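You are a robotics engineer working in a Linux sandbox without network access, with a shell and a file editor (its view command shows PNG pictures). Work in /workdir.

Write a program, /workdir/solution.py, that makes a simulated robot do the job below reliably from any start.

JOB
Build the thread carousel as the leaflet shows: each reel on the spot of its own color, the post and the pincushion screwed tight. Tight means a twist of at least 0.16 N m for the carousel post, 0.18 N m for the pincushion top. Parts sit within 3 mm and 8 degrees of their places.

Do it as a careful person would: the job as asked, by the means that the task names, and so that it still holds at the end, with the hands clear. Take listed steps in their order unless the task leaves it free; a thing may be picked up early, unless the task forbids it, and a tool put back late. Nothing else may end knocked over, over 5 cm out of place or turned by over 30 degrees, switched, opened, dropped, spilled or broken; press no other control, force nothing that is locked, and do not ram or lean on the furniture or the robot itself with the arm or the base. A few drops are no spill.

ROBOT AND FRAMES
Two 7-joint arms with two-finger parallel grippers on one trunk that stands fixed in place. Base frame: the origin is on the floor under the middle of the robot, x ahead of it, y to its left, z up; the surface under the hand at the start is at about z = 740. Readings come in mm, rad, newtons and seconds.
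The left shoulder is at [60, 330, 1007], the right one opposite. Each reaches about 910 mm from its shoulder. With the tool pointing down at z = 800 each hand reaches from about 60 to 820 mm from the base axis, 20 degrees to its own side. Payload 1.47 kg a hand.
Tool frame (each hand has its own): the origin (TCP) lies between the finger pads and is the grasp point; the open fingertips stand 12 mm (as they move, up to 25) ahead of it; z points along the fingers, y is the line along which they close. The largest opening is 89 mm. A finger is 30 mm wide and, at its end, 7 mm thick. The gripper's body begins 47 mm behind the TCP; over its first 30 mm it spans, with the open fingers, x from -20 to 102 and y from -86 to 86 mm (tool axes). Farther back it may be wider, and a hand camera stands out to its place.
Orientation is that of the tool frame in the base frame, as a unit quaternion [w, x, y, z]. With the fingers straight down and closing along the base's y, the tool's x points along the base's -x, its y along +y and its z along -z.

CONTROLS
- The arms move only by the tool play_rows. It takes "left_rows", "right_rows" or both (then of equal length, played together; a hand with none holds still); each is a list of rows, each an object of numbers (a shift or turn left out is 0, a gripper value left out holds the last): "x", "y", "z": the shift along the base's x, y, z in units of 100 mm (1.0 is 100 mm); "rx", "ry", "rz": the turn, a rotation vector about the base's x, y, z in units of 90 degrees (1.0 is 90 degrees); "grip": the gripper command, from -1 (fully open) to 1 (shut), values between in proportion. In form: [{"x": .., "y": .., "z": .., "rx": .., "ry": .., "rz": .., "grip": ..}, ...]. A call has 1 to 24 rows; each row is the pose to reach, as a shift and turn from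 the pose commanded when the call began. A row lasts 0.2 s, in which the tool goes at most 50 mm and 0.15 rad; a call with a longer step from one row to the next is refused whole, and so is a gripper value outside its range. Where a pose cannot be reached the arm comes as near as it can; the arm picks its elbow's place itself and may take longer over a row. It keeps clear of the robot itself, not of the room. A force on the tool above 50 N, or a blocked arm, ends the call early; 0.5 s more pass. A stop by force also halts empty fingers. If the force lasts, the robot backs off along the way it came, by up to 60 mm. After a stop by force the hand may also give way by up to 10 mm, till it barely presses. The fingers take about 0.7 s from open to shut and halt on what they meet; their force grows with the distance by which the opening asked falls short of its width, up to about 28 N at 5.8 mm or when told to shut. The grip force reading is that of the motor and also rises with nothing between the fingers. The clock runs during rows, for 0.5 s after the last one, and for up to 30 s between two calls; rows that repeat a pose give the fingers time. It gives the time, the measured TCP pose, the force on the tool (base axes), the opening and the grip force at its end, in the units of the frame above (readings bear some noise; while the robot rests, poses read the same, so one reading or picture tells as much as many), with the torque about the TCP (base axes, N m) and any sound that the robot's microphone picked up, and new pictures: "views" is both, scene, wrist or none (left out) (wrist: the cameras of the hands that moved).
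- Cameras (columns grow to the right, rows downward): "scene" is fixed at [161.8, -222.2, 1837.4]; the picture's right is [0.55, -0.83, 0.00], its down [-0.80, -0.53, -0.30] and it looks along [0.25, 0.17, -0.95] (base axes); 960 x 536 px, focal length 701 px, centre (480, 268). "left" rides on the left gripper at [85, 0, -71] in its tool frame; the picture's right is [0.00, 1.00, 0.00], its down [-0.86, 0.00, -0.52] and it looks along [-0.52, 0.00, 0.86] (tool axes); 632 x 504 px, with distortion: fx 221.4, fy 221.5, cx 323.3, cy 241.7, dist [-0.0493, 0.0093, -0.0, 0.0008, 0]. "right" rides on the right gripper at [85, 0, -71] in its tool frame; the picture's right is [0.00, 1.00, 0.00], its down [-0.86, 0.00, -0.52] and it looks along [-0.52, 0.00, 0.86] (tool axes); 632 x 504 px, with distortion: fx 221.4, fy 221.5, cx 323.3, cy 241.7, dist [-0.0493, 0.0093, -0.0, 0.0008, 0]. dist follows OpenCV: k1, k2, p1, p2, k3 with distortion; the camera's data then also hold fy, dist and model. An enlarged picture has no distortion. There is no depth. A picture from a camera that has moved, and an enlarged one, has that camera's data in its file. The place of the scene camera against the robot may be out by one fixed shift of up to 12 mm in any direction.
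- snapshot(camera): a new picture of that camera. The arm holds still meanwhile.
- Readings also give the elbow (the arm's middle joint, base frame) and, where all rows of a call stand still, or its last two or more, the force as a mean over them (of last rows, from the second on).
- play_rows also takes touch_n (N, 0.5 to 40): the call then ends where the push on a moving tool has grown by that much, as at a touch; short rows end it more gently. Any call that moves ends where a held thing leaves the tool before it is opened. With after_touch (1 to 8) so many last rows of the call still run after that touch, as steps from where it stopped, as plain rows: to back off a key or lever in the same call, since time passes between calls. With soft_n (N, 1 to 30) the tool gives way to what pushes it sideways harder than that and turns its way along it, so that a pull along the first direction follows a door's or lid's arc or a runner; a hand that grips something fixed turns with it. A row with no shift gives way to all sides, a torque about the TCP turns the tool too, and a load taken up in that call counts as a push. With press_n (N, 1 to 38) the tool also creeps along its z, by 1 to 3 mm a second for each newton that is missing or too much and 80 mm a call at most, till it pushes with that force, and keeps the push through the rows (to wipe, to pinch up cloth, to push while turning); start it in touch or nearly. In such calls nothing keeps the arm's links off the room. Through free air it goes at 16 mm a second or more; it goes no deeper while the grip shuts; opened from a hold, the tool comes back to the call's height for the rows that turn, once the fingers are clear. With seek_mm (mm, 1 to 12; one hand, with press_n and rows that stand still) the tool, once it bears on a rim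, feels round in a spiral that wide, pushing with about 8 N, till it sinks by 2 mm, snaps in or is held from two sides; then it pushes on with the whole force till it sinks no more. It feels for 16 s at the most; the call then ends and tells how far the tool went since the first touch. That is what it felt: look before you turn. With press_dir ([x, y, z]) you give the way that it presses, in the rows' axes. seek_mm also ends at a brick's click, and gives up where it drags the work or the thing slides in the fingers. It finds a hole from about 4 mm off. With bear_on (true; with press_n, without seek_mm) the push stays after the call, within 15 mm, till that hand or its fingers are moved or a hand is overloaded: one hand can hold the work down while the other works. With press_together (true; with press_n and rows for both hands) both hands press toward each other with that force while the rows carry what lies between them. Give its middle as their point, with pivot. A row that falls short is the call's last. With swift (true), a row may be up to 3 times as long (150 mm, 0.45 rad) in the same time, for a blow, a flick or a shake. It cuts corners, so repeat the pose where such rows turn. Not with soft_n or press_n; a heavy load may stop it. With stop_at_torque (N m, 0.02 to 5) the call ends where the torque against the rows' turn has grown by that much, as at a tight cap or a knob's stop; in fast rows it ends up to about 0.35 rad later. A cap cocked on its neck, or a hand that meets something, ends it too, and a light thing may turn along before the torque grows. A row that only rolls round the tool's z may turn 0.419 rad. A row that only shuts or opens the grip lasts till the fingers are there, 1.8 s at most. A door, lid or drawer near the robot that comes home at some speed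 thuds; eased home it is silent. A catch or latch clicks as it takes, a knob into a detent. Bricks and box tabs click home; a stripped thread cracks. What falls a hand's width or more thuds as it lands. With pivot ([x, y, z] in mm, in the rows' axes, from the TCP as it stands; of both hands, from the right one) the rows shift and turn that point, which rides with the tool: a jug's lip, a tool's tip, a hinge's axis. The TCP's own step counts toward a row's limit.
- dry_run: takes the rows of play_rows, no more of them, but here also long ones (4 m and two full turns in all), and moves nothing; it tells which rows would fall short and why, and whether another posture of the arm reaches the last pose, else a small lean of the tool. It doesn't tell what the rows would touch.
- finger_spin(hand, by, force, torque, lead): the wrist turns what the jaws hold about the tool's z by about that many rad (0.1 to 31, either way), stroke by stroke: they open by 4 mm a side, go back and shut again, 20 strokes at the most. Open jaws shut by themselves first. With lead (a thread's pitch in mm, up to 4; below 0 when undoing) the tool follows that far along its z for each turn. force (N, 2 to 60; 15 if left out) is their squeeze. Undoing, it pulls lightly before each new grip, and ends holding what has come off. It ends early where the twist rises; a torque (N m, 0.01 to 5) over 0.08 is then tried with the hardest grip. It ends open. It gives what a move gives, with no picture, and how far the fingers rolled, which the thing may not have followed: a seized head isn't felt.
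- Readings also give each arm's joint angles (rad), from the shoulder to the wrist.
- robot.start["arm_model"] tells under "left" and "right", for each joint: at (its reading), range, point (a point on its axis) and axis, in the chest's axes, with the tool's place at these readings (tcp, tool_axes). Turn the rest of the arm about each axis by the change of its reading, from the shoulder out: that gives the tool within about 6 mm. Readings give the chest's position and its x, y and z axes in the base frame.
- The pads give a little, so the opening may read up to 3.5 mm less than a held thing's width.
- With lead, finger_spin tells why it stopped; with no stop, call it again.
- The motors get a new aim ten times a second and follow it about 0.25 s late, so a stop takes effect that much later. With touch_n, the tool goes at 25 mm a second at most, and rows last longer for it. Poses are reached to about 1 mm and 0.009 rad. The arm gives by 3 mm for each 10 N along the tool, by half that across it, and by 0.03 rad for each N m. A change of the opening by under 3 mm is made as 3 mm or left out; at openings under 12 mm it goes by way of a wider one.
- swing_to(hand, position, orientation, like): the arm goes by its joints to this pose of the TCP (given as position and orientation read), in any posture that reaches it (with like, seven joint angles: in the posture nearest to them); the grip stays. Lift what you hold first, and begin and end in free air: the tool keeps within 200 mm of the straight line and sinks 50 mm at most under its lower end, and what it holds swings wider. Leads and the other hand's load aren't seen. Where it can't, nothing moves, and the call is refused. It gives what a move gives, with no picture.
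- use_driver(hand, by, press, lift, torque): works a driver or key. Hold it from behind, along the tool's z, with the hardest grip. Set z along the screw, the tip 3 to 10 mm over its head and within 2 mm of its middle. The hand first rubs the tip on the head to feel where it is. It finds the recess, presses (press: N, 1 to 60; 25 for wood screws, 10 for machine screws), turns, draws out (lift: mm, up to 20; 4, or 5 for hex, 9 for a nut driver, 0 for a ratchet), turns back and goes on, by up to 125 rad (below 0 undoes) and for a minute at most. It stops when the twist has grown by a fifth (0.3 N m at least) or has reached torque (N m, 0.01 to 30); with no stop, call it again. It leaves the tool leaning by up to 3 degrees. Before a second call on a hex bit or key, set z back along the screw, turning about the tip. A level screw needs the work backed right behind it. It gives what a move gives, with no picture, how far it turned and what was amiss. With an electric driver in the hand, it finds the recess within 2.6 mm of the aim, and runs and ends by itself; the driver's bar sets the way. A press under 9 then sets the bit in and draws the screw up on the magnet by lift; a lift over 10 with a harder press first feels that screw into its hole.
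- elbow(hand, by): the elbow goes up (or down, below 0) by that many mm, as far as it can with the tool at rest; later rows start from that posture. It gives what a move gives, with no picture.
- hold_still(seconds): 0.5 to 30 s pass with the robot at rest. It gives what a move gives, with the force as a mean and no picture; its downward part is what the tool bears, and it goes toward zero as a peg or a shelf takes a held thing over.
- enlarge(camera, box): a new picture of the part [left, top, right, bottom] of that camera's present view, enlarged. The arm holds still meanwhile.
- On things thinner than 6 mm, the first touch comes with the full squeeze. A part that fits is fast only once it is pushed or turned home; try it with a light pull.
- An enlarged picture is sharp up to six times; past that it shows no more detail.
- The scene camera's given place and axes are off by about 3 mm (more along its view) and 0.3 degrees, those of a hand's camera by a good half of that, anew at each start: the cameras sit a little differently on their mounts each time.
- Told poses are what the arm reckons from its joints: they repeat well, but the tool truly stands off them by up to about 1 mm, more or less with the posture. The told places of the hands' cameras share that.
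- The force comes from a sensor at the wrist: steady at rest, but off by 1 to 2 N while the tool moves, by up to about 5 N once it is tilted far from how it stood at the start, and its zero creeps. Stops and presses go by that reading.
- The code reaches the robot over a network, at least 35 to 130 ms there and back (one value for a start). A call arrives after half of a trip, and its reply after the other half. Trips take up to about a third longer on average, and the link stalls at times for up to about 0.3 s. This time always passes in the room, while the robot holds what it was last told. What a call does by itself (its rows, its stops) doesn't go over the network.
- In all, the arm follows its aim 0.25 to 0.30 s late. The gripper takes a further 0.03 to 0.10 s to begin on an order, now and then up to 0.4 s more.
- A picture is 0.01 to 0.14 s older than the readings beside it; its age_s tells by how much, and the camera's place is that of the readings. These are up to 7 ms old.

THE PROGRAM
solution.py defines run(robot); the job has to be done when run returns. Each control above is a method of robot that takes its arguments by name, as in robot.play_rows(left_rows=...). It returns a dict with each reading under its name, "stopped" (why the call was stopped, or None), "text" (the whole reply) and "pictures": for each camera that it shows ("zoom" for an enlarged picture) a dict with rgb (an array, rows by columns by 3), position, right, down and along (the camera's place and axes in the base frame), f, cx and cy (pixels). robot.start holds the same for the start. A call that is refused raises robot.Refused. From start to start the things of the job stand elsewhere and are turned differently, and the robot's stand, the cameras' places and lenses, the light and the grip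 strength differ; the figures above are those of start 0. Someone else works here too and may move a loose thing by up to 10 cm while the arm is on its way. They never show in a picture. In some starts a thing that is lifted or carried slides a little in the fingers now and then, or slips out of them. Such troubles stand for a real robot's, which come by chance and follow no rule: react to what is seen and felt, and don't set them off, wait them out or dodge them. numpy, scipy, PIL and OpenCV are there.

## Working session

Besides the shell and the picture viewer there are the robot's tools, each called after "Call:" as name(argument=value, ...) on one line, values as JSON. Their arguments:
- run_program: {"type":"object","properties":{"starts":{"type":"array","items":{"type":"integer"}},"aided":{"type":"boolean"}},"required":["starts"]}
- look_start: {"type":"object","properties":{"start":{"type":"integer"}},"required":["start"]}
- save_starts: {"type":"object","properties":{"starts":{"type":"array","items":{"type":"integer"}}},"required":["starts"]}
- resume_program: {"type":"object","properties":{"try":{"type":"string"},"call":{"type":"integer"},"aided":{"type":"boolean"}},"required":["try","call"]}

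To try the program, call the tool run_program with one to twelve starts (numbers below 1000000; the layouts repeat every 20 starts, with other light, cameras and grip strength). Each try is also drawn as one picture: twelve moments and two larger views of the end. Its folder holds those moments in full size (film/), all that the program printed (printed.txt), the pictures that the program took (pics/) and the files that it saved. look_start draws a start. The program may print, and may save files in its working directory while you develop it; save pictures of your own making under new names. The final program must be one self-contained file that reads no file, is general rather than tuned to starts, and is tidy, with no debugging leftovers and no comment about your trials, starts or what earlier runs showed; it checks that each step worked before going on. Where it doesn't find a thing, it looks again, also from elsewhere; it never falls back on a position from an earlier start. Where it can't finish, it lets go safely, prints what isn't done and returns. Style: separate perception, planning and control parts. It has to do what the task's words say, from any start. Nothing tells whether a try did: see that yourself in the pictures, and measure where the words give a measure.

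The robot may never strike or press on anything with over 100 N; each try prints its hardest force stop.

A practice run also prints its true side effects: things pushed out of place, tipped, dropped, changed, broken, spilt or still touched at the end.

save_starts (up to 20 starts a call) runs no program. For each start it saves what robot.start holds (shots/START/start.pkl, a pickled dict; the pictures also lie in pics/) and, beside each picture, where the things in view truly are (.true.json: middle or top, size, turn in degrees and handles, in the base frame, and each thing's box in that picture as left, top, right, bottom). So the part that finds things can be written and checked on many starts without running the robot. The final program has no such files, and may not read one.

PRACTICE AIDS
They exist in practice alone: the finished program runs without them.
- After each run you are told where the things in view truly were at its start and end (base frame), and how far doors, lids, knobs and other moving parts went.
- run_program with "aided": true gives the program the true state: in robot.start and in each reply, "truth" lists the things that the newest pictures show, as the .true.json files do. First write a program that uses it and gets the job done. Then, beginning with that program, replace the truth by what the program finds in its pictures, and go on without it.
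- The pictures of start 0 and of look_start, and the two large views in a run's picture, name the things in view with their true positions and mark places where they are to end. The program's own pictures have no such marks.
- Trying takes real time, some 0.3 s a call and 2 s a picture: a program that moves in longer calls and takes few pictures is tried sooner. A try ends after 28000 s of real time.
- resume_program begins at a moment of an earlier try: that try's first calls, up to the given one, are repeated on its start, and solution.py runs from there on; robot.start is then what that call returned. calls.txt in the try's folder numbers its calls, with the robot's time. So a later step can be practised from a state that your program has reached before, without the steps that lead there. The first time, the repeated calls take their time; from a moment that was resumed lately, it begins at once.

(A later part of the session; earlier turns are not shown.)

```bash
cd /workdir; cat src/70_skills.py
```

```text
# =============================================================================
# Control: looking, taking and placing
# =============================================================================

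SURVEY_HEIGHT = 260.0
SURVEY_STATIONS = ((440, 480), (480, 290), (480, 180), (480, 70), (480, -40))
SURVEY_BOXES = ((50, 35, 360, 282), (286, 35, 596, 282))
CALIBRATION_STANCES = ((-2.1, 0, 0), (-1.2, 16, 0), (-0.3, 0, 18), (0.8, -12, 0), (1.9, 0, -18))
LEANING_STANCES, PLUMB_STANCES = ((45, 0), (52, 0), (30, 1), (22, 1)), ((0, 0), (0, 1), (15, 0), (-15, 1), (-15, 0), (15, 1))
PITCH, STROKE, TWIST_MARGIN = 1.25, 4.6, 0.08


class Hand:
    """One arm at work on the bench."""

    def __init__(self, robot, side, bench):
        self.arm, self.bench = Arm(robot, side), bench
        self.linkage, self.planner = self.arm.linkage, Planner(bench, self.arm.linkage)
        self.sign, self.load, self.parked = self.linkage.sign, None, False

    def station(self, x, y):
        return tool_pose([x, self.sign * y, self.bench.level + SURVEY_HEIGHT], self.sign * 90 * DEG)

    def wake(self):
        self.arm.swing(self.station(340, 480))
        self.parked = True

    def park(self):
        if not self.parked:
            self.travel(self.station(340, 480))
            self.parked = True

    def travel(self, goal):
        self.parked = False
        for corner in self.planner.route(self.arm.aim, goal, self.arm.gap, self.load):
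            shift, vector = difference(self.arm.aim, corner)
            if np.linalg.norm(shift) > 0.5 or np.linalg.norm(vector) > 0.005:
                self.arm.move(corner)
                self.check_load()

    def holds(self):
        return self.arm.gap > self.held_width - 4

    def check_load(self):
        if self.load and not self.holds():
            raise Trouble(f"the {self.load} has slipped out of the {self.arm.side} hand")

    def survey(self):
        """Views of this arm's side of the table."""
        views = []
        for x, y in SURVEY_STATIONS:
            self.travel(self.station(x, y))
            views += [self.arm.enlarge(box) for box in SURVEY_BOXES]
        self.arm.camera.table_colour = table_colour(views, self.bench.level)
        return views

    def look_from(self, thing, distance, roll, tilt=(0, 0, 0)):
        """A view of a thing from a distance, or None if the hand can't get there."""
        tool = self.planner.viewpoint(thing.middle, distance, roll, self.arm.mount, tilt)
        if tool is None or not self.arm.reaches(shifted(tool, 40 * Z), tool):
            return None
        self.travel(tool)
        return self.arm.look(thing.hull())

    def calibrate(self):
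        base = self.bench.first(BASE)
        views = [self.look_from(base, 255, roll, np.array([about_x, about_y, 0]) * DEG)
                 for roll, about_x, about_y in CALIBRATION_STANCES]
        views = [view for view in views if view]
        if len(views) < 3:
            raise Trouble(f"the {self.arm.side} camera can't get round the base")
        correction, pose, misfit = calibrate(views, base.pose, self.bench.level)
        log("calibrated", self.arm.side, correction[:3, 3], rotation_vector(correction[:3, :3]) / DEG, pose[:3, 3], round(misfit, 2))
        if misfit > 0.8:
            raise Trouble(f"the {self.arm.side} camera's views of the base disagree")
        self.arm.camera.correction, base.pose = correction, pose

    def find_again(self, thing):
        if not self.bench.settle(self.arm.look(thing.hull(), 22), thing, 10):
            raise Trouble(f"the {thing} is not where it was")

    def close_on(self, thing, grasp, gap, width):
        """Comes down on a part, to the tool pose that `grasp` gives for it after a last look, and shuts the fingers."""
        rise = self.planner.lift(grasp(), gap, thing.top)
        self.arm.open(gap)
        self.travel(shifted(grasp(), rise * Z))
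        self.find_again(thing)
        if np.linalg.norm(difference(self.arm.aim, shifted(grasp(), rise * Z))[0]) > 4:
            self.arm.move(shifted(grasp(), rise * Z))
        if not self.arm.advance(grasp(), touch_n=6):
            raise Trouble(f"the fingers met something on their way to the {thing}")
        self.arm.shut()
        log("  grip", self.arm.gap, self.arm.read("ft_force"), self.arm.read("joint angles"))
        if not width * thing.kind.squeeze - 5 < self.arm.gap < width + 3:
            raise Trouble(f"the fingers have missed the {thing}")

    def take(self, thing, grasp, gap, width):
        self.close_on(thing, grasp, gap, width)
        local = inverse(self.arm.pose) @ thing.pose
        thing.carrier, thing.local = self.arm, shifted(local, -transform(local, thing.kind.middle)[1] * Y)
        self.load, self.held_width = thing, self.arm.gap
        self.weigh_up_load(leeway=3.0)

    def reaches(self, *tools):
        """Whether the arm can come down to each of these poses in turn."""
        return self.arm.reaches(*(shifted(tool, rise * Z) for tool in tools for rise in (60, 0, 60)))

    def pick(self, thing):
        """Takes a standing part from above. False if this hand can't get at it."""
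        for yaw, tilt, gap in self.planner.grasps(thing, self.arm.aim)[:18:3]:
            if self.reaches(top_grasp(thing, yaw, tilt)):
                log(" pick", thing, self.arm.side, round(yaw / DEG), round(tilt / DEG), gap)
                self.take(thing, lambda: top_grasp(thing, yaw, tilt), gap, thing.kind.grip[0])
                return True
        return False

    def free_placing(self, thing, grasp, tip, suits=lambda pose: True):
        """A pose on a free part of the table, upright or tipped, to which the arm can bring a part from a grasp."""
        held = inverse(grasp) @ thing.pose
        for place in self.bench.free_places(thing, thing.middle, self.sign)[:10]:
            poses = [pose for pose in (thing.kind.resting(place, tip, yaw) for yaw in YAWS) if suits(pose)]
            gap = self.arm.gap if self.load else thing.kind.waist[0]
            for pose in self.planner.placings(thing, held, poses, gap, grasp)[:6:2] if poses else ():
                if self.reaches(grasp, pose @ inverse(held)):
                    return pose
        return None

    def shift_lying(self, thing, stances, tip, suits=lambda pose: True):
        """Takes a lying part by its waist and puts it down elsewhere, tipped so much. False if this hand can't."""
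        for tilt, reverse, gap in self.planner.side_grasps(thing, self.arm.aim, stances):
            grasp = partial(side_grasp, thing, self.bench.level, tilt, reverse)
            goal = self.free_placing(thing, grasp(), tip, suits) if self.reaches(grasp()) else None
            if goal is not None:
                log(" shift lying", thing, self.arm.side, round(tilt / DEG), reverse, gap, goal[:3, 3], tip)
                self.take(thing, grasp, gap, thing.kind.waist[0])
                self.set_down(goal)
                return True
        return False

    def stand_up(self, thing):
        """Stands a lying part on the table, first laying it round if the wrist can't lean over it as it lies."""
        def handy(pose):
            return abs(wrap(azimuth(pose[:3, 2]) - self.linkage.bearing(pose[:3, 3]))) < 60 * DEG

        return (self.shift_lying(thing, LEANING_STANCES, 0.0)
                or self.shift_lying(thing, PLUMB_STANCES, thing.kind.leans[0], handy)
                and self.shift_lying(thing, LEANING_STANCES, 0.0))

    def over(self, pose, rise=0.0):
        """The tool pose that holds the load so much above a pose."""
        return shifted(pose @ inverse(self.load.local), rise * Z)

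    def weigh_up_load(self, leeway=0.5):
        """Looks at how the part lies in the fingers. It has slid if it is farther than the leeway from where it was."""
        load = self.load
        view = self.arm.look(load.hull(), 12).squeezed(load.kind.squeeze)
        fit = self.bench.fit_gripped(view, load)
        moved = np.linalg.norm(transform(fit.pose, load.kind.middle) - load.middle)
        axes = self.arm.pose[:3, :3]
        log("  held", view.name, (transform(fit.pose, load.kind.middle) - load.middle) @ axes, f"{fit.edges:.2f} {fit.colours:.2f}")
        if moved > leeway or fit.edges < 0.7:
            slid = self.bench.fit_slid(view, load)
            log("   SLID" if slid.edges > fit.edges + (0.15 if moved < leeway else -0.03) else "   loose", (transform(slid.pose, load.kind.middle) - load.middle) @ axes, difference(load.pose, slid.pose)[1] @ axes / DEG, f"{slid.edges:.2f}")
            if slid.edges > fit.edges + (0.15 if moved < leeway else -0.03):
                fit = slid
        load.pose = fit.pose

    def let_go(self, pose, carrier=None):
        """Opens the fingers on the load, which is then at that pose, and lifts the hand off it."""
        load, self.load = self.load, None
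        self.arm.open(self.arm.gap + RELEASE_PLAY + 2)
        load.carrier = carrier
        load.pose = pose
        self.arm.move(shifted(self.arm.aim, self.planner.lift(self.arm.aim, self.arm.gap, load.top) * Z))

    def set_down(self, pose):
        self.travel(self.over(pose, ABOVE_LOOSE_PARTS))
        self.weigh_up_load()
        self.arm.move(self.over(pose, ABOVE_LOOSE_PARTS - 4))
        if self.arm.advance(self.over(pose, 5), touch_n=5):
            self.arm.advance(self.over(pose, -3), step=2, touch_n=3)
        log("  down", self.load.pose[:3, 3] - pose[:3, 3], (self.arm.stopped or "")[:60])
        self.check_load()
        if self.load.pose[2, 3] > pose[2, 3] + 6:
            raise Trouble(f"something is in the way of the {self.load}")
        self.let_go(pose)

    def withdraw(self):
        """After a trouble: puts down what the hand still holds, and gets it out of the way."""
        if self.load and not self.holds():
            self.bench.things.remove(self.load)
            self.load = None
        if self.load:
            lying = lean(self.load.pose) > 45 * DEG
            goal = self.free_placing(self.load, self.arm.aim, self.load.kind.leans[0] if lying else 0.0)
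            if goal is None:
                raise Trouble(f"there is no place to put the {self.load} down")
            self.set_down(goal)
        elif not self.parked:
            self.arm.open(self.arm.gap + RELEASE_PLAY)
        self.park()

    def sight(self, carrier):
        """Looks at where the carousel and the carrier on it stand now."""
        base = self.bench.first(BASE)
        if not self.bench.settle(self.arm.look(base.hull(), 5), base, 4):
            raise Trouble("the base is not where it was")
        if carrier is not base and not self.bench.settle(self.arm.look(carrier.hull(), 8), carrier, 3, 12 * DEG):
            raise Trouble(f"the {carrier} is not where it should be")

    def lower(self, level, feel, **options):
        """Lowers the load straight down to a level. False if it sticks, even after feeling round where that is asked."""
        for _ in range(6):
            height = self.load.pose[2, 3]
            if height < level + 0.7 or self.arm.advance(shifted(self.arm.aim, (level - height) * Z), **options):
                return True
            self.check_load()
            log("   lower", round(level, 1), self.load.pose[:3, 3], self.arm.read("ft_force"))
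            if self.load.pose[2, 3] > max(height - 0.7, level + 1.5):
                if feel:
                    self.arm.play([self.arm.aim] * 2, press_n=8, seek_mm=2, press_dir=[0, 0, -1])
                    log("   SEEK", self.load.pose[:3, 3], self.arm.read("ft_force"), self.arm.reading["time_s"], self.arm.stopped)
                if self.load.pose[2, 3] > height - 1.5:
                    return False
            elif self.load.pose[2, 3] <= level + 1.5:
                return True
        return False

    def line_up(self, step):
        """Brings the part in the hand near its peg or rod and looks at both. Returns the pose in which it is to sit."""
        load, carrier = self.load, self.bench.first(step.carrier)
        turns = np.arange(load.kind.repeats) * math.tau / load.kind.repeats if load.kind.repeats else YAWS
        poses = [carrier.pose @ step.place @ upright((0, 0, 0), turn) for turn in turns]
        pose = next((pose for pose in self.planner.placings(load, load.local, poses, self.arm.gap, self.arm.aim)[:8]
                     if self.reaches(self.over(pose, step.depth - 14))), None)
        if pose is None:
            raise Trouble(f"the {self.arm.side} hand can't get the {load} to its place")
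        local, peg_top = inverse(carrier.pose) @ pose, pose[:3, 3] + step.depth * Z
        self.travel(self.planner.sighting(self.over(pose, step.depth + 20), load, self.arm.mount, peg_top))
        self.sight(carrier)
        self.weigh_up_load()
        return carrier.pose @ local

    def insert(self, step, seat):
        """Lowers the part in the hand onto its peg or rod. Returns how far above its seat it has stopped."""
        load, level = self.load, seat[2, 3]
        self.arm.move(self.over(seat, step.depth + 12))
        self.arm.advance(self.over(seat, step.depth + 3), touch_n=5)
        log("  above", load.pose[:3, 3] - seat[:3, 3])
        if self.lower(level + step.depth - 4, False, step=2, touch_n=4):
            if step.twist:
                self.arm.advance(shifted(self.arm.aim, (level - load.pose[2, 3]) * Z), step=2, touch_n=4)
            else:
                self.lower(level - 0.3, step.carrier is POST, touch_n=6)
        log("  in", load.pose[:3, 3] - seat[:3, 3], self.arm.read("ft_force"), self.arm.gap, bool(self.arm.stopped))
        self.check_load()
        return load.pose[2, 3] - level

    def mount(self, step):
        """Puts the part in the hand in its place; one that is to be screwed on is left on the start of its thread."""
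        carrier, part = self.bench.first(step.carrier), self.load
        for offset in (0, 0, 2, -2):
            seat = self.line_up(step)
            short = self.insert(step, shifted(seat, offset * heading(yaw_and_tilt(self.over(seat))[0])))
            if short < min(step.depth - 5, 10):
                break
            log("  STUCK", short)
            self.arm.move(shifted(self.arm.aim, (step.depth + 20 - short) * Z))
        else:
            raise Trouble(f"the {part} sticks {short:.0f} mm above its seat")
        step.part = part
        if step.twist:
            self.arm.open(self.arm.gap + RELEASE_PLAY)
            self.load, part.carrier, part.local = None, carrier, shifted(step.place, short * Z)
        else:
            self.let_go(carrier.pose @ step.place, carrier)
            self.check_seat(step)

    def check_seat(self, step):
        part = step.part
        if not (self.bench.settle(self.arm.look(part.hull(), 10), part, 4)
                and flat_distance(part.local[:3, 3], step.place[:3, 3]) < 2):
            log("NOT SEATED?")

    def square(self, step):
        """Turns the tier on its rod till its pegs stand where the leaflet has them."""
        tier = step.part
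        for _ in range(3):
            self.look_from(tier, 210, self.linkage.roll(self.arm.aim))
            self.sight(tier)
            log("  skew", step.skew / DEG)
            if abs(step.skew) < 1.0 * DEG:
                return
            yaw, tilt, gap = next(iter(self.planner.grasps(tier, self.arm.aim)), (0, 0, 0))
            if not gap:
                break
            self.close_on(tier, lambda: top_grasp(tier, yaw, tilt), gap, TIER.grip[0])
            before = self.arm.pose
            self.arm.move(turned(self.arm.aim, -step.skew * Z, tier.middle), turn=0.03)
            self.load = tier
            self.let_go(turned(tier.pose, difference(before, self.arm.pose)[1] * Z, tier.middle), tier.carrier)
        raise Trouble("the upper tier can't be turned into line")

    def twist(self, axis):
        """The torque, in N m, with which the hand turns something clockwise about an upright axis."""
        lever = (self.arm.pose[:3, 3] - axis) / 1000
        return self.arm.read("torque")[2] + np.cross(lever, self.arm.read("ft_force"))[2]

    def rolled(self, thing, roll):
        """The grasp from above on a standing part with that roll of the wrist, counted clockwise."""
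        return top_grasp(thing, self.linkage.bearing(thing.middle) + math.pi - roll)

    def run_down(self, step, strokes):
        """Turns a part down its thread, stroke by stroke. True if it has met its seat; the fingers then stay shut."""
        part = step.part
        width, play = part.kind.grip[0], RELEASE_PLAY if part.kind is POST else 18
        for _ in range(strokes):
            if np.linalg.norm(difference(self.arm.aim, self.rolled(part, 0))[0]) > 20:
                self.close_on(part, partial(self.rolled, part, -STROKE / 2), width + 22, width)
            else:
                self.arm.roll(self.rolled(part, -STROKE / 2))
                self.arm.shut()
            part.local = shifted(part.local, -min(PITCH * STROKE / math.tau, (part.local - step.place)[2, 3]) * Z)
            if part.kind is POST:
                self.arm.roll(self.rolled(part, STROKE / 2))
            elif not self.arm.advance(self.rolled(part, STROKE / 2), stop_at_torque=0.12):
                log("  stroke stop", self.arm.read("position"), self.arm.read("torque"), self.arm.read("joint angles")[6])
                return True
            log("  stroke", self.arm.read("position"), self.arm.gap, self.arm.read("ft_force"), self.arm.read("torque"))
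            self.arm.open(self.arm.gap + play)
        return False

    def tighten(self, step, most, idle=0.0):
        """Turns the part in the fingers on, by so much at most. True once it holds against the twist asked and a margin."""
        axis, start, twists, angle = step.part.middle, self.arm.aim, [0.0], 0.0
        while angle < most and min(twists[-2:]) < step.twist + TWIST_MARGIN:
            angle += 0.05 if twists[-1] < step.twist + TWIST_MARGIN else 0.02
            self.arm.play([turned(start, -angle * Z, axis)] * 2)
            twists.append(self.twist(axis) - idle)
        log("  twists", np.array(twists), "idle", round(idle, 2))
        return min(twists[-2:]) >= step.twist + TWIST_MARGIN

    def tighten_collar(self, step):
        """Tightens the post by its collar, since its thin rod slips in the fingers. True if it is tight."""
        post, gap = step.part, COLLAR_WIDTH + 16
        self.arm.open(gap)
        self.arm.move(shifted(self.arm.aim, 70 * Z))
        post.local = step.place
        points = self.planner.near(post.middle, post)
        yaws = best_first((min(self.planner.merit(collar_grasp(post, yaw - turn), gap, points, post.top, self.arm.aim) for turn in (0, 1))
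                           - 2 * abs(self.linkage.roll(collar_grasp(post, yaw - 0.5))), yaw) for yaw in YAWS)
        yaw = next((yaw for yaw in yaws if self.reaches(collar_grasp(post, yaw), collar_grasp(post, yaw - 1))), None)
        if yaw is None:
            raise Trouble("the hand can't get at the post's collar")
        rise = self.planner.lift(collar_grasp(post, yaw), gap, post.top)
        self.travel(shifted(collar_grasp(post, yaw), rise * Z))
        self.arm.move(collar_grasp(post, yaw))
        self.bench.settle(self.arm.look(post.hull(), 8), post, 3)
        idle = self.twist(post.middle)
        self.arm.shut()
        tight = self.tighten(step, 1.0, idle)
        self.arm.open(gap)
        self.arm.move(shifted(self.arm.aim, rise * Z))
        return tight

    def screw(self, step):
        """Screws a part that stands on its thread tight."""
        for strokes in (7, 4, 4):
            seated = self.run_down(step, strokes)
            if step.kind is POST:
                tight = self.tighten_collar(step)
            else:
                tight = seated and self.tighten(step, 0.5)
                self.arm.open(step.kind.grip[0] + 18)
            if tight:
                step.part.local = step.place
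                if step.kind is not POST:
                    self.arm.move(shifted(self.arm.aim, 60 * Z))
                return self.check_seat(step)
        raise Trouble(f"the {step} doesn't get tight")


def log(*words):
    print(*words)
```

```bash
cd /workdir; cat src/45_bench.py src/50_stance.py src/55_plan.py
```

```text
# =============================================================================
# Perception: what is known of the table and of everything on it
# =============================================================================

def calibrate(views, base_pose, level):
    """How a camera truly sits, from its views of the base: (correction, base pose, rms misfit in mm)."""
    landmarks = np.array(SPOTS + [spot + (BASE_PEG_TOP - BASE_TOP) * Z for spot in SPOTS])
    sightings = []
    for view in views:
        pose, _ = search(view, BASE, [base_pose], grid(10, 2), 2)
        fit = refine(view, BASE, pose, (8, 8, 8, 0.02, 0.02, 0.05), 4)
        fit = refine(view, BASE, fit.pose, (8, 8, 8, 0.02, 0.02, 0.05), 1)
        sightings.append(transform(inverse(view.pose) @ fit.pose, landmarks))

    def unpack(values):
        return (make_pose(values[:3], rotation(values[3:6])),
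                make_pose([*(base_pose[:2, 3] + values[6:8]), level + values[8]], rotation(values[9:]) @ base_pose[:3, :3]))

    def misfits(values):
        correction, pose = unpack(values)
        expected = [transform(inverse(view.told @ correction) @ pose, landmarks) for view in views]
        return np.ravel([(unit(a) - unit(b)) * np.linalg.norm(a, axis=1)[:, None] for a, b in zip(expected, sightings)])

    spreads = np.array([3, 3, 3, 0.006, 0.006, 0.006, 50, 50, 0.4, 0.002, 0.002, 0.2])
    values = least_squares(lambda values: np.concatenate([misfits(values) / 0.6, values / spreads]), np.zeros(12),
                           x_scale=spreads).x
    return *unpack(values), math.sqrt(3 * np.mean(misfits(values) ** 2))


class Bench:
    def __init__(self):
        self.level, self.leaflet, self.things, self.spot_colours = TABLE_LEVEL, None, [], None

    def first(self, kind):
        return next((thing for thing in self.things if thing.kind is kind), None)

    def others(self, *excepted):
        """The leaflet and all parts but the given ones."""
        return [other for other in [self.leaflet] + self.things if other and other not in excepted]

    def obstacles(self, *excepted):
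        return np.vstack([other.hull() for other in self.others(*excepted)] + [np.zeros((0, 3))])

    def missing(self):
        return [kind for kind, count in KIT.items() if sum(thing.kind is kind for thing in self.things) < count]

    def forget_loose_parts(self):
        self.things = [thing for thing in self.things if thing.carrier or thing.kind is BASE]

    def take_stock(self, views):
        """Adds the parts that the views show and that are not known yet."""
        self.leaflet = self.leaflet or Leaflet.find(views, self.level)
        for kind in self.missing():
            count = KIT[kind] - sum(thing.kind is kind for thing in self.things)
            found = find_parts(views, kind, count, self.level, self.others(), kind.leans if kind is POST else [0.0])
            if len(found) < count:
                found = find_parts(views, kind, count, self.level, self.others(), [0.0] + kind.leans)
            self.things += found
        if self.first(BASE) and not self.spot_colours:
            self.spot_colours = spot_colours(views, self.first(BASE))
        self.name_reels(views)

    def name_reels(self, views):
        reels = [thing for thing in self.things if thing.kind is REEL]
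        free = [colour for colour in COLOURS if all(reel.colour != colour for reel in reels)]
        seen = {reel: thread_colour(views, reel, self.others(reel)) for reel in reels if not reel.colour}
        seen = {reel: colour for reel, colour in seen.items() if colour}
        for reel, name in zip(seen, name_colours(seen.values(), free) if seen else ()):
            reel.colour = name

    def refit(self, view, thing, spreads, reach, turns=((0, 0, 0),), plane=(X, Y), axes=np.eye(3)):
        """Fits a known thing to a view anew, from up to `reach` off its pose. The tier is fitted with what is on it."""
        kind, step = thing.kind, max(0.5, reach / 8)
        riders = [other for other in self.things if other.carrier is thing and kind is TIER]
        if riders:
            kind = Kind(kind.name, kind.solids + [rider.kind.solids[0].moved(rider.local[:3, 3]) for rider in riders], [])
        others = self.others(thing, *riders)
        poses = [turned(thing.pose, np.array(vector, float), thing.middle) for vector in turns]
        pose, _ = search(view, kind, poses, grid(reach, step, *plane), step, others)
        return refine(view, kind, pose, spreads, 1.5 * step, others, axes)

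    def settle(self, view, thing, reach, swing=0.0):
        """Fits a thing that rests on the table or on its carrier anew. False if it isn't there."""
        before = thing.local
        tip = 0.0 if thing.standing else thing.kind.leans[0]
        yaw = azimuth(thing.pose[:3, 2] if tip else thing.pose[:3, 0])
        if not thing.carrier:
            thing.pose = thing.kind.resting(thing.middle * [1, 1, 0] + self.level * Z, tip, yaw)
        turn = 0.35 * reach / thing.kind.size
        count = max(2, round(swing / turn)) if tip or thing.kind.repeats else 0
        fit = self.refit(view, thing, (3, 3, 0.05 if thing.carrier else 0.3, 0.001, 0.001, 0.1), reach,
                         np.outer(np.arange(-count, count + 1) * turn, Z))
        log("  settle", thing, view.name, fit.pose[:3, 3], difference(thing.pose, fit.pose)[0], round(difference(thing.pose, fit.pose)[1][2] / DEG, 1), f"{fit.edges:.2f} {fit.colours:.2f}")
        if fit.quality < GOOD_FIT:
            thing.local = before
            return False
        thing.pose = fit.pose
        if thing.carrier:
            yaw = azimuth(thing.local[:3, 0] if thing.kind.repeats else before[:3, 0])
            thing.local = upright([*thing.local[:2, 3], before[2, 3]], yaw)
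        return True

    def fit_gripped(self, view, load):
        """Fits a part in the fingers that is about as high and as tilted as it is thought to be."""
        return self.refit(view, load, (2, 2, 0.3, 0.002, 0.002, 0.05), 3)

    def fit_slid(self, view, load):
        """Fits a part that may have slid along the pads and turned about the line between them."""
        axes = view.tool[:3, :3]
        plane = (unit(np.cross(axes[:, 1], load.middle - view.eye)), axes[:, 1])
        fits = [self.refit(view, load, (3, 1, 3, 0.02, 0.15, 0.05), 7, [tilt * axes[:, 1]], plane, axes)
                for tilt in np.arange(-4, 5) * 4 * DEG]
        return max(fits, key=lambda fit: fit.edges - 0.25 * np.linalg.norm(difference(load.pose, fit.pose)[1]))

    def free_places(self, thing, near, side):
        """Places on one side of the table with room for a thing, the nearest first."""
        points = self.obstacles(thing)[::3]
        points = points[points[:, 2] < self.level + 150, :2]
        cells = TABLE_CELLS[(np.abs(TABLE_CELLS[:, :2] - (450, side * 260)) < (155, 250)).all(1)]
        room = cKDTree(points).query(cells[:, :2])[0]
        merit = np.minimum(room - thing.kind.radius, 45) - 0.08 * np.linalg.norm(cells[:, :2] - near[:2], axis=1)
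        places = []
        for cell in best_first(zip(np.where(room > thing.kind.radius + 15, merit, -math.inf), cells)):
            if all(flat_distance(cell, place) > 55 for place in places):
                places.append(cell + self.level * Z)
        return places


# =============================================================================
# Planning: how the hand is held, and the ways between two poses
# =============================================================================

ROW_SHIFT, ROW_TURN, FAST_ROLL = 45.0, 0.135, 0.39
LEAST_RADIUS = 250.0


def tool_pose(position, yaw, tilt=(0, 0, 0)):
    """The fingers point down and the camera looks toward the yaw; then the hand is tilted by a rotation vector."""
    return make_pose(position, rotation(tilt) @ rotation(yaw * Z) @ TOOL_DOWN)


def yaw_and_tilt(tool):
    tilt = turn_between(-Z, tool[:3, 2])
    return azimuth(rotation(-tilt) @ tool[:3, :3] @ -X), tilt


class Linkage:
    """A model of an arm with its elbow up: enough to keep its hand within reach and its wrist within range."""

    UPPER_ARM, FOREARM, FOREARM_SKEW, WRIST_OFFSET, HAND = 297.7, 351.2, 0.2225, 76.0, 246.8

    def __init__(self, shoulder):
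        self.shoulder, self.sign = shoulder, math.copysign(1, shoulder[1])

    def bearing(self, point):
        return azimuth(point - self.shoulder)

    def stance(self, tool):
        """The span from shoulder to wrist, the forearm's twist, the wrist's bend and its roll at a tool pose."""
        along, flange = tool[:3, 2], transform(tool, -self.HAND * Z)
        hinge = heading(self.bearing(flange) + math.pi / 2)
        for _ in range(4):
            reach = flange - self.WRIST_OFFSET * unit(np.cross(along, hinge)) - self.shoulder
            span = np.linalg.norm(reach)
            cosine = (span ** 2 + self.FOREARM ** 2 - self.UPPER_ARM ** 2) / (2 * span * self.FOREARM)
            pitch = math.asin(reach[2] / span) - math.acos(min(cosine, 1.0)) - self.FOREARM_SKEW
            forearm = math.cos(pitch) * heading(azimuth(reach)) + math.sin(pitch) * Z
            hinge = unit(np.cross(forearm, along))
        twist = math.acos(np.clip(hinge @ heading(azimuth(reach) + math.pi / 2), -1, 1))
        roll = wrap(self.sign * math.atan2(tool[:3, 0] @ hinge, tool[:3, 0] @ np.cross(along, hinge)))
        return span, twist, math.acos(np.clip(forearm @ along, -1, 1)), roll

    def roll(self, tool):
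        return self.stance(tool)[3]

    def strain(self, tool):
        """A cost for poses near the ends of the arm's ranges; infinite beyond them."""
        span, twist, bend, roll = self.stance(tool)
        if not (130 < span < 635 and twist < 1.4 and 0.12 < bend < 2.6 and abs(roll) < 2.75):
            return math.inf
        return 0.15 * max(160 - span, span - 580, 0) + 12 * max(abs(roll) - 2.1, twist - 0.9, 0.3 - bend, 0)

    def posture(self, tool):
        """Joint angles like those of the usual posture at a pose with the fingers down."""
        return [-self.sign * self.bearing(tool[:3, 3]), 0.0, 0.0, 2.0, 0.0, 1.2, self.roll(tool)]

    def way(self, start, goal, step=ROW_SHIFT, turn=ROW_TURN):
        """Poses in short steps from start to goal. They skirt the shoulder, and the wrist never rolls past its stop."""
        (first_yaw, first_tilt), (last_yaw, last_tilt) = yaw_and_tilt(start), yaw_and_tilt(goal)
        swing = self.sign * (self.roll(goal) - self.roll(start)) + self.bearing(goal[:3, 3]) - self.bearing(start[:3, 3])
        swing += wrap(last_yaw - first_yaw - swing)
        least = min(LEAST_RADIUS, *(flat_distance(pose[:3, 3], self.shoulder) for pose in (start, goal)))

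        def between(share):
            position = start[:3, 3] + share * (goal[:3, 3] - start[:3, 3])
            outward = (position - self.shoulder) * [1, 1, 0]
            position = position + unit(outward) * max(least - np.linalg.norm(outward), 0)
            return tool_pose(position, first_yaw + share * swing, first_tilt + share * (last_tilt - first_tilt))

        count = 1
        while True:
            poses = [between(share) for share in np.linspace(0, 1, count + 1)]
            excess = max(max(np.linalg.norm(shift) / step, np.linalg.norm(vector) / turn)
                         for shift, vector in map(difference, poses, poses[1:]))
            if excess <= 1:
                return poses[1:]
            count = max(count + 1, int(count * excess))


# =============================================================================
# Planning: grasps, and poses that keep the hand clear of the things around it
# =============================================================================

HOVER, RELEASE_PLAY, TRAVEL_MARGIN, ABOVE_LOOSE_PARTS = 22.0, 8.0, 16.0, 58.0
COLLAR_WIDTH = 30.0
YAWS = np.arange(0, math.tau, 12 * DEG)
CORNERS = np.array([(x, y, z) for x in (0, 1) for y in (0, 1) for z in (0, 1)])


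def clearance(points, tool, boxes):
    """The least distance between points of the room and boxes that ride with the tool, up to 50 mm."""
    local = transform(inverse(tool), points)
    near = local[((local > boxes[:, 0].min(0) - 50) & (local < boxes[:, 1].max(0) + 50)).all(1)]
    return box_distances(near, boxes).min(initial=50.0)


def lowest(tool, boxes):
    """The height of the lowest corner of boxes that ride with the tool."""
    return transform(tool, boxes[:, :1] + CORNERS * (boxes[:, 1:] - boxes[:, :1]))[..., 2].min()


def load_box(load):
    """The box, in the tool frame, that holds a thing in the hand."""
    points = transform(load.local, load.kind.hull)
    return np.array([[points.min(0), points.max(0)]])


def top_grasp(thing, yaw, tilt=0.0):
    """The tool pose that takes a standing part from above, the hand tilted about its closing line."""
    width, height = thing.kind.grip
    axes = rotation(yaw * Z) @ rotation(tilt * Y) @ TOOL_DOWN
    tips = transform(thing.pose, height * Z) + 15 * abs(math.sin(tilt)) * Z
    return make_pose(tips - fingertip(width) * axes[:, 2], axes)


def side_grasp(thing, level, tilt, reverse):
    """The tool pose that takes a lying part by its waist, the hand leaning over its top end by the tilt."""
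    width, height = thing.kind.waist
    along = azimuth(thing.pose[:3, 2])
    axes = rotation(along * Z) @ rotation(tilt * Y) @ rotation(reverse * math.pi * Z) @ TOOL_DOWN
    tool = make_pose(transform(thing.pose, height * Z) - (fingertip(width) - 12) * axes[:, 2], axes)
    sunk = level + 1.5 - lowest(tool, hand_boxes(width)[:2])
    return shifted(tool, -axes[:, 2] * max(sunk, 0) / math.cos(tilt))


def collar_grasp(post, yaw):
    """The tool pose that holds the mounted post by its collar, leaning so that the rod passes the palm."""
    axes = rotation(yaw * Z) @ rotation(-38 * DEG * Y) @ TOOL_DOWN
    return make_pose(transform(post.pose, (POST_SHOULDER - 4) * Z) - (fingertip(COLLAR_WIDTH) - 10) * axes[:, 2], axes)


class Planner:
    """Chooses among poses for one arm."""

    def __init__(self, bench, linkage):
        self.bench, self.linkage = bench, linkage

    def lift(self, tool, gap, top):
        """How far the hand has to rise from a pose to be clear of something that high, and of any loose part."""
        return max(top + HOVER, self.bench.level + ABOVE_LOOSE_PARTS) - lowest(tool, hand_boxes(gap))

    def merit(self, tool, gap, points, top, now, plenty=10.0):
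        """How good a pose is to come down to, with the given opening, from above a height."""
        boxes = hand_boxes(gap)
        strain = max(self.linkage.strain(shifted(tool, rise * Z)) for rise in (0, self.lift(tool, gap, top)))
        if strain == math.inf or lowest(tool, boxes[2:]) < self.bench.level + 5:
            return -math.inf
        room = min(clearance(points, shifted(tool, rise * Z), boxes) for rise in (0, 30))
        if room < 1.5:
            return -math.inf
        return min(room, plenty) - strain - 0.4 * abs(self.linkage.roll(tool) - self.linkage.roll(now))

    def near(self, place, *excepted):
        points = self.bench.obstacles(*excepted)
        return points[np.linalg.norm(points[:, :2] - place[:2], axis=1) < 300]

    def grasps(self, thing, now):
        """Ways to take a standing part, the best first, as (yaw, tilt, opening)."""
        points, options = self.near(thing.middle, thing), []
        for tilt in np.array([0, 14, -14, 26, -26]) * DEG:
            for play in (22, 12):
                gap = max(thing.kind.grip[0] + play, 36 if thing.kind is POST else 0)
                for yaw in YAWS:
                    merit = self.merit(top_grasp(thing, yaw, tilt), gap, points, thing.top, now)
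                    options.append((merit + 0.3 * play - 14 * abs(tilt), (yaw, tilt, gap)))
                if max(merit for merit, _ in options) > 14:
                    return best_first(options)
        return best_first(options)

    def side_grasps(self, thing, now, stances):
        """Ways to take a lying part, the best first, as (tilt, reverse, opening)."""
        points = self.near(thing.middle, thing)
        return best_first((self.merit(side_grasp(thing, self.bench.level, tilt * DEG, reverse), gap, points, thing.top, now)
                           + 0.3 * gap - 0.7 * rank, (tilt * DEG, reverse, gap))
                          for rank, (tilt, reverse) in enumerate(stances) for gap in thing.kind.waist[0] + np.array([24, 12]))

    def placings(self, thing, held, poses, gap, now):
        """The poses for a part that lies in the hand as `held`, those first that leave the hand most room."""
        points, top = self.near(poses[0][:3, 3], thing), Thing(thing.kind, poses[0]).top
        return best_first((self.merit(pose @ inverse(held), gap + RELEASE_PLAY, points, top, now, 14), pose) for pose in poses)

    def sighting(self, tool, load, mount, target):
        """The pose beside a tool pose from which the camera sees a point past the part in the hand."""
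        for back in np.arange(0, 100, 10):
            pose = shifted(tool, back * heading(yaw_and_tilt(tool)[0]))
            eye, beyond = (pose @ mount)[:3, 3], target + 6 * heading(yaw_and_tilt(tool)[0])
            if not Thing(load.kind, pose @ load.local).hides(beyond[None], eye)[0]:
                break
        return pose

    def viewpoint(self, point, distance, roll, mount, tilt=(0, 0, 0)):
        """A free pose in which the camera looks at a point from a distance, the wrist's roll as near as can be to that given."""
        points, options = self.bench.obstacles(), []
        for other in np.arange(-2.6, 2.61, 0.2):
            yaw = self.linkage.bearing(point) + self.linkage.sign * (other + math.pi)
            camera = tool_pose(point, yaw, tilt) @ mount
            tool = tool_pose(2 * point - camera[:3, 3] - distance * camera[:3, 2], yaw, tilt)
            if clearance(points, tool, hand_boxes(FULL_GAP)) > TRAVEL_MARGIN:
                options.append((-abs(other - roll) - 0.15 * self.linkage.strain(tool), tool))
        return next(iter(best_first(options)), None)

    def route(self, start, goal, gap, load):
        """The corners of the lowest way from start to goal that is clear of everything: up, straight on, and down."""
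        points, boxes = self.bench.obstacles(load), hand_boxes(gap)
        if load:
            boxes = np.vstack([boxes, load_box(load)])

        def least_rise(pose):
            rise = max(self.bench.level + ABOVE_LOOSE_PARTS - lowest(pose, boxes), 0)
            while clearance(points, shifted(pose, rise * Z), boxes) < TRAVEL_MARGIN:
                rise += 6
            return rise

        way = [start] + self.linkage.way(start, goal, 20, 0.2)
        needs, shares = np.array([least_rise(pose) for pose in way]), np.linspace(0, 1, len(way))
        firsts = np.linspace(needs[0], needs[0] + 2 * (needs.max() - needs[0]), 17)
        lasts = [max(((needs[1:] - first * (1 - shares[1:])) / shares[1:]).max(), 0) for first in firsts]
        lines = sorted(zip(firsts, lasts), key=sum)
        first, last = next((line for line in lines
                            if all(self.linkage.strain(shifted(pose, rise * Z)) < math.inf
                                   for pose, rise in zip(way, np.linspace(*line, len(way))))), lines[0])
        return [shifted(start, first * Z), shifted(goal, last * Z), goal]


def best_first(options):
    return [option for merit, option in sorted(options, key=lambda entry: -entry[0]) if merit > -math.inf]
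```

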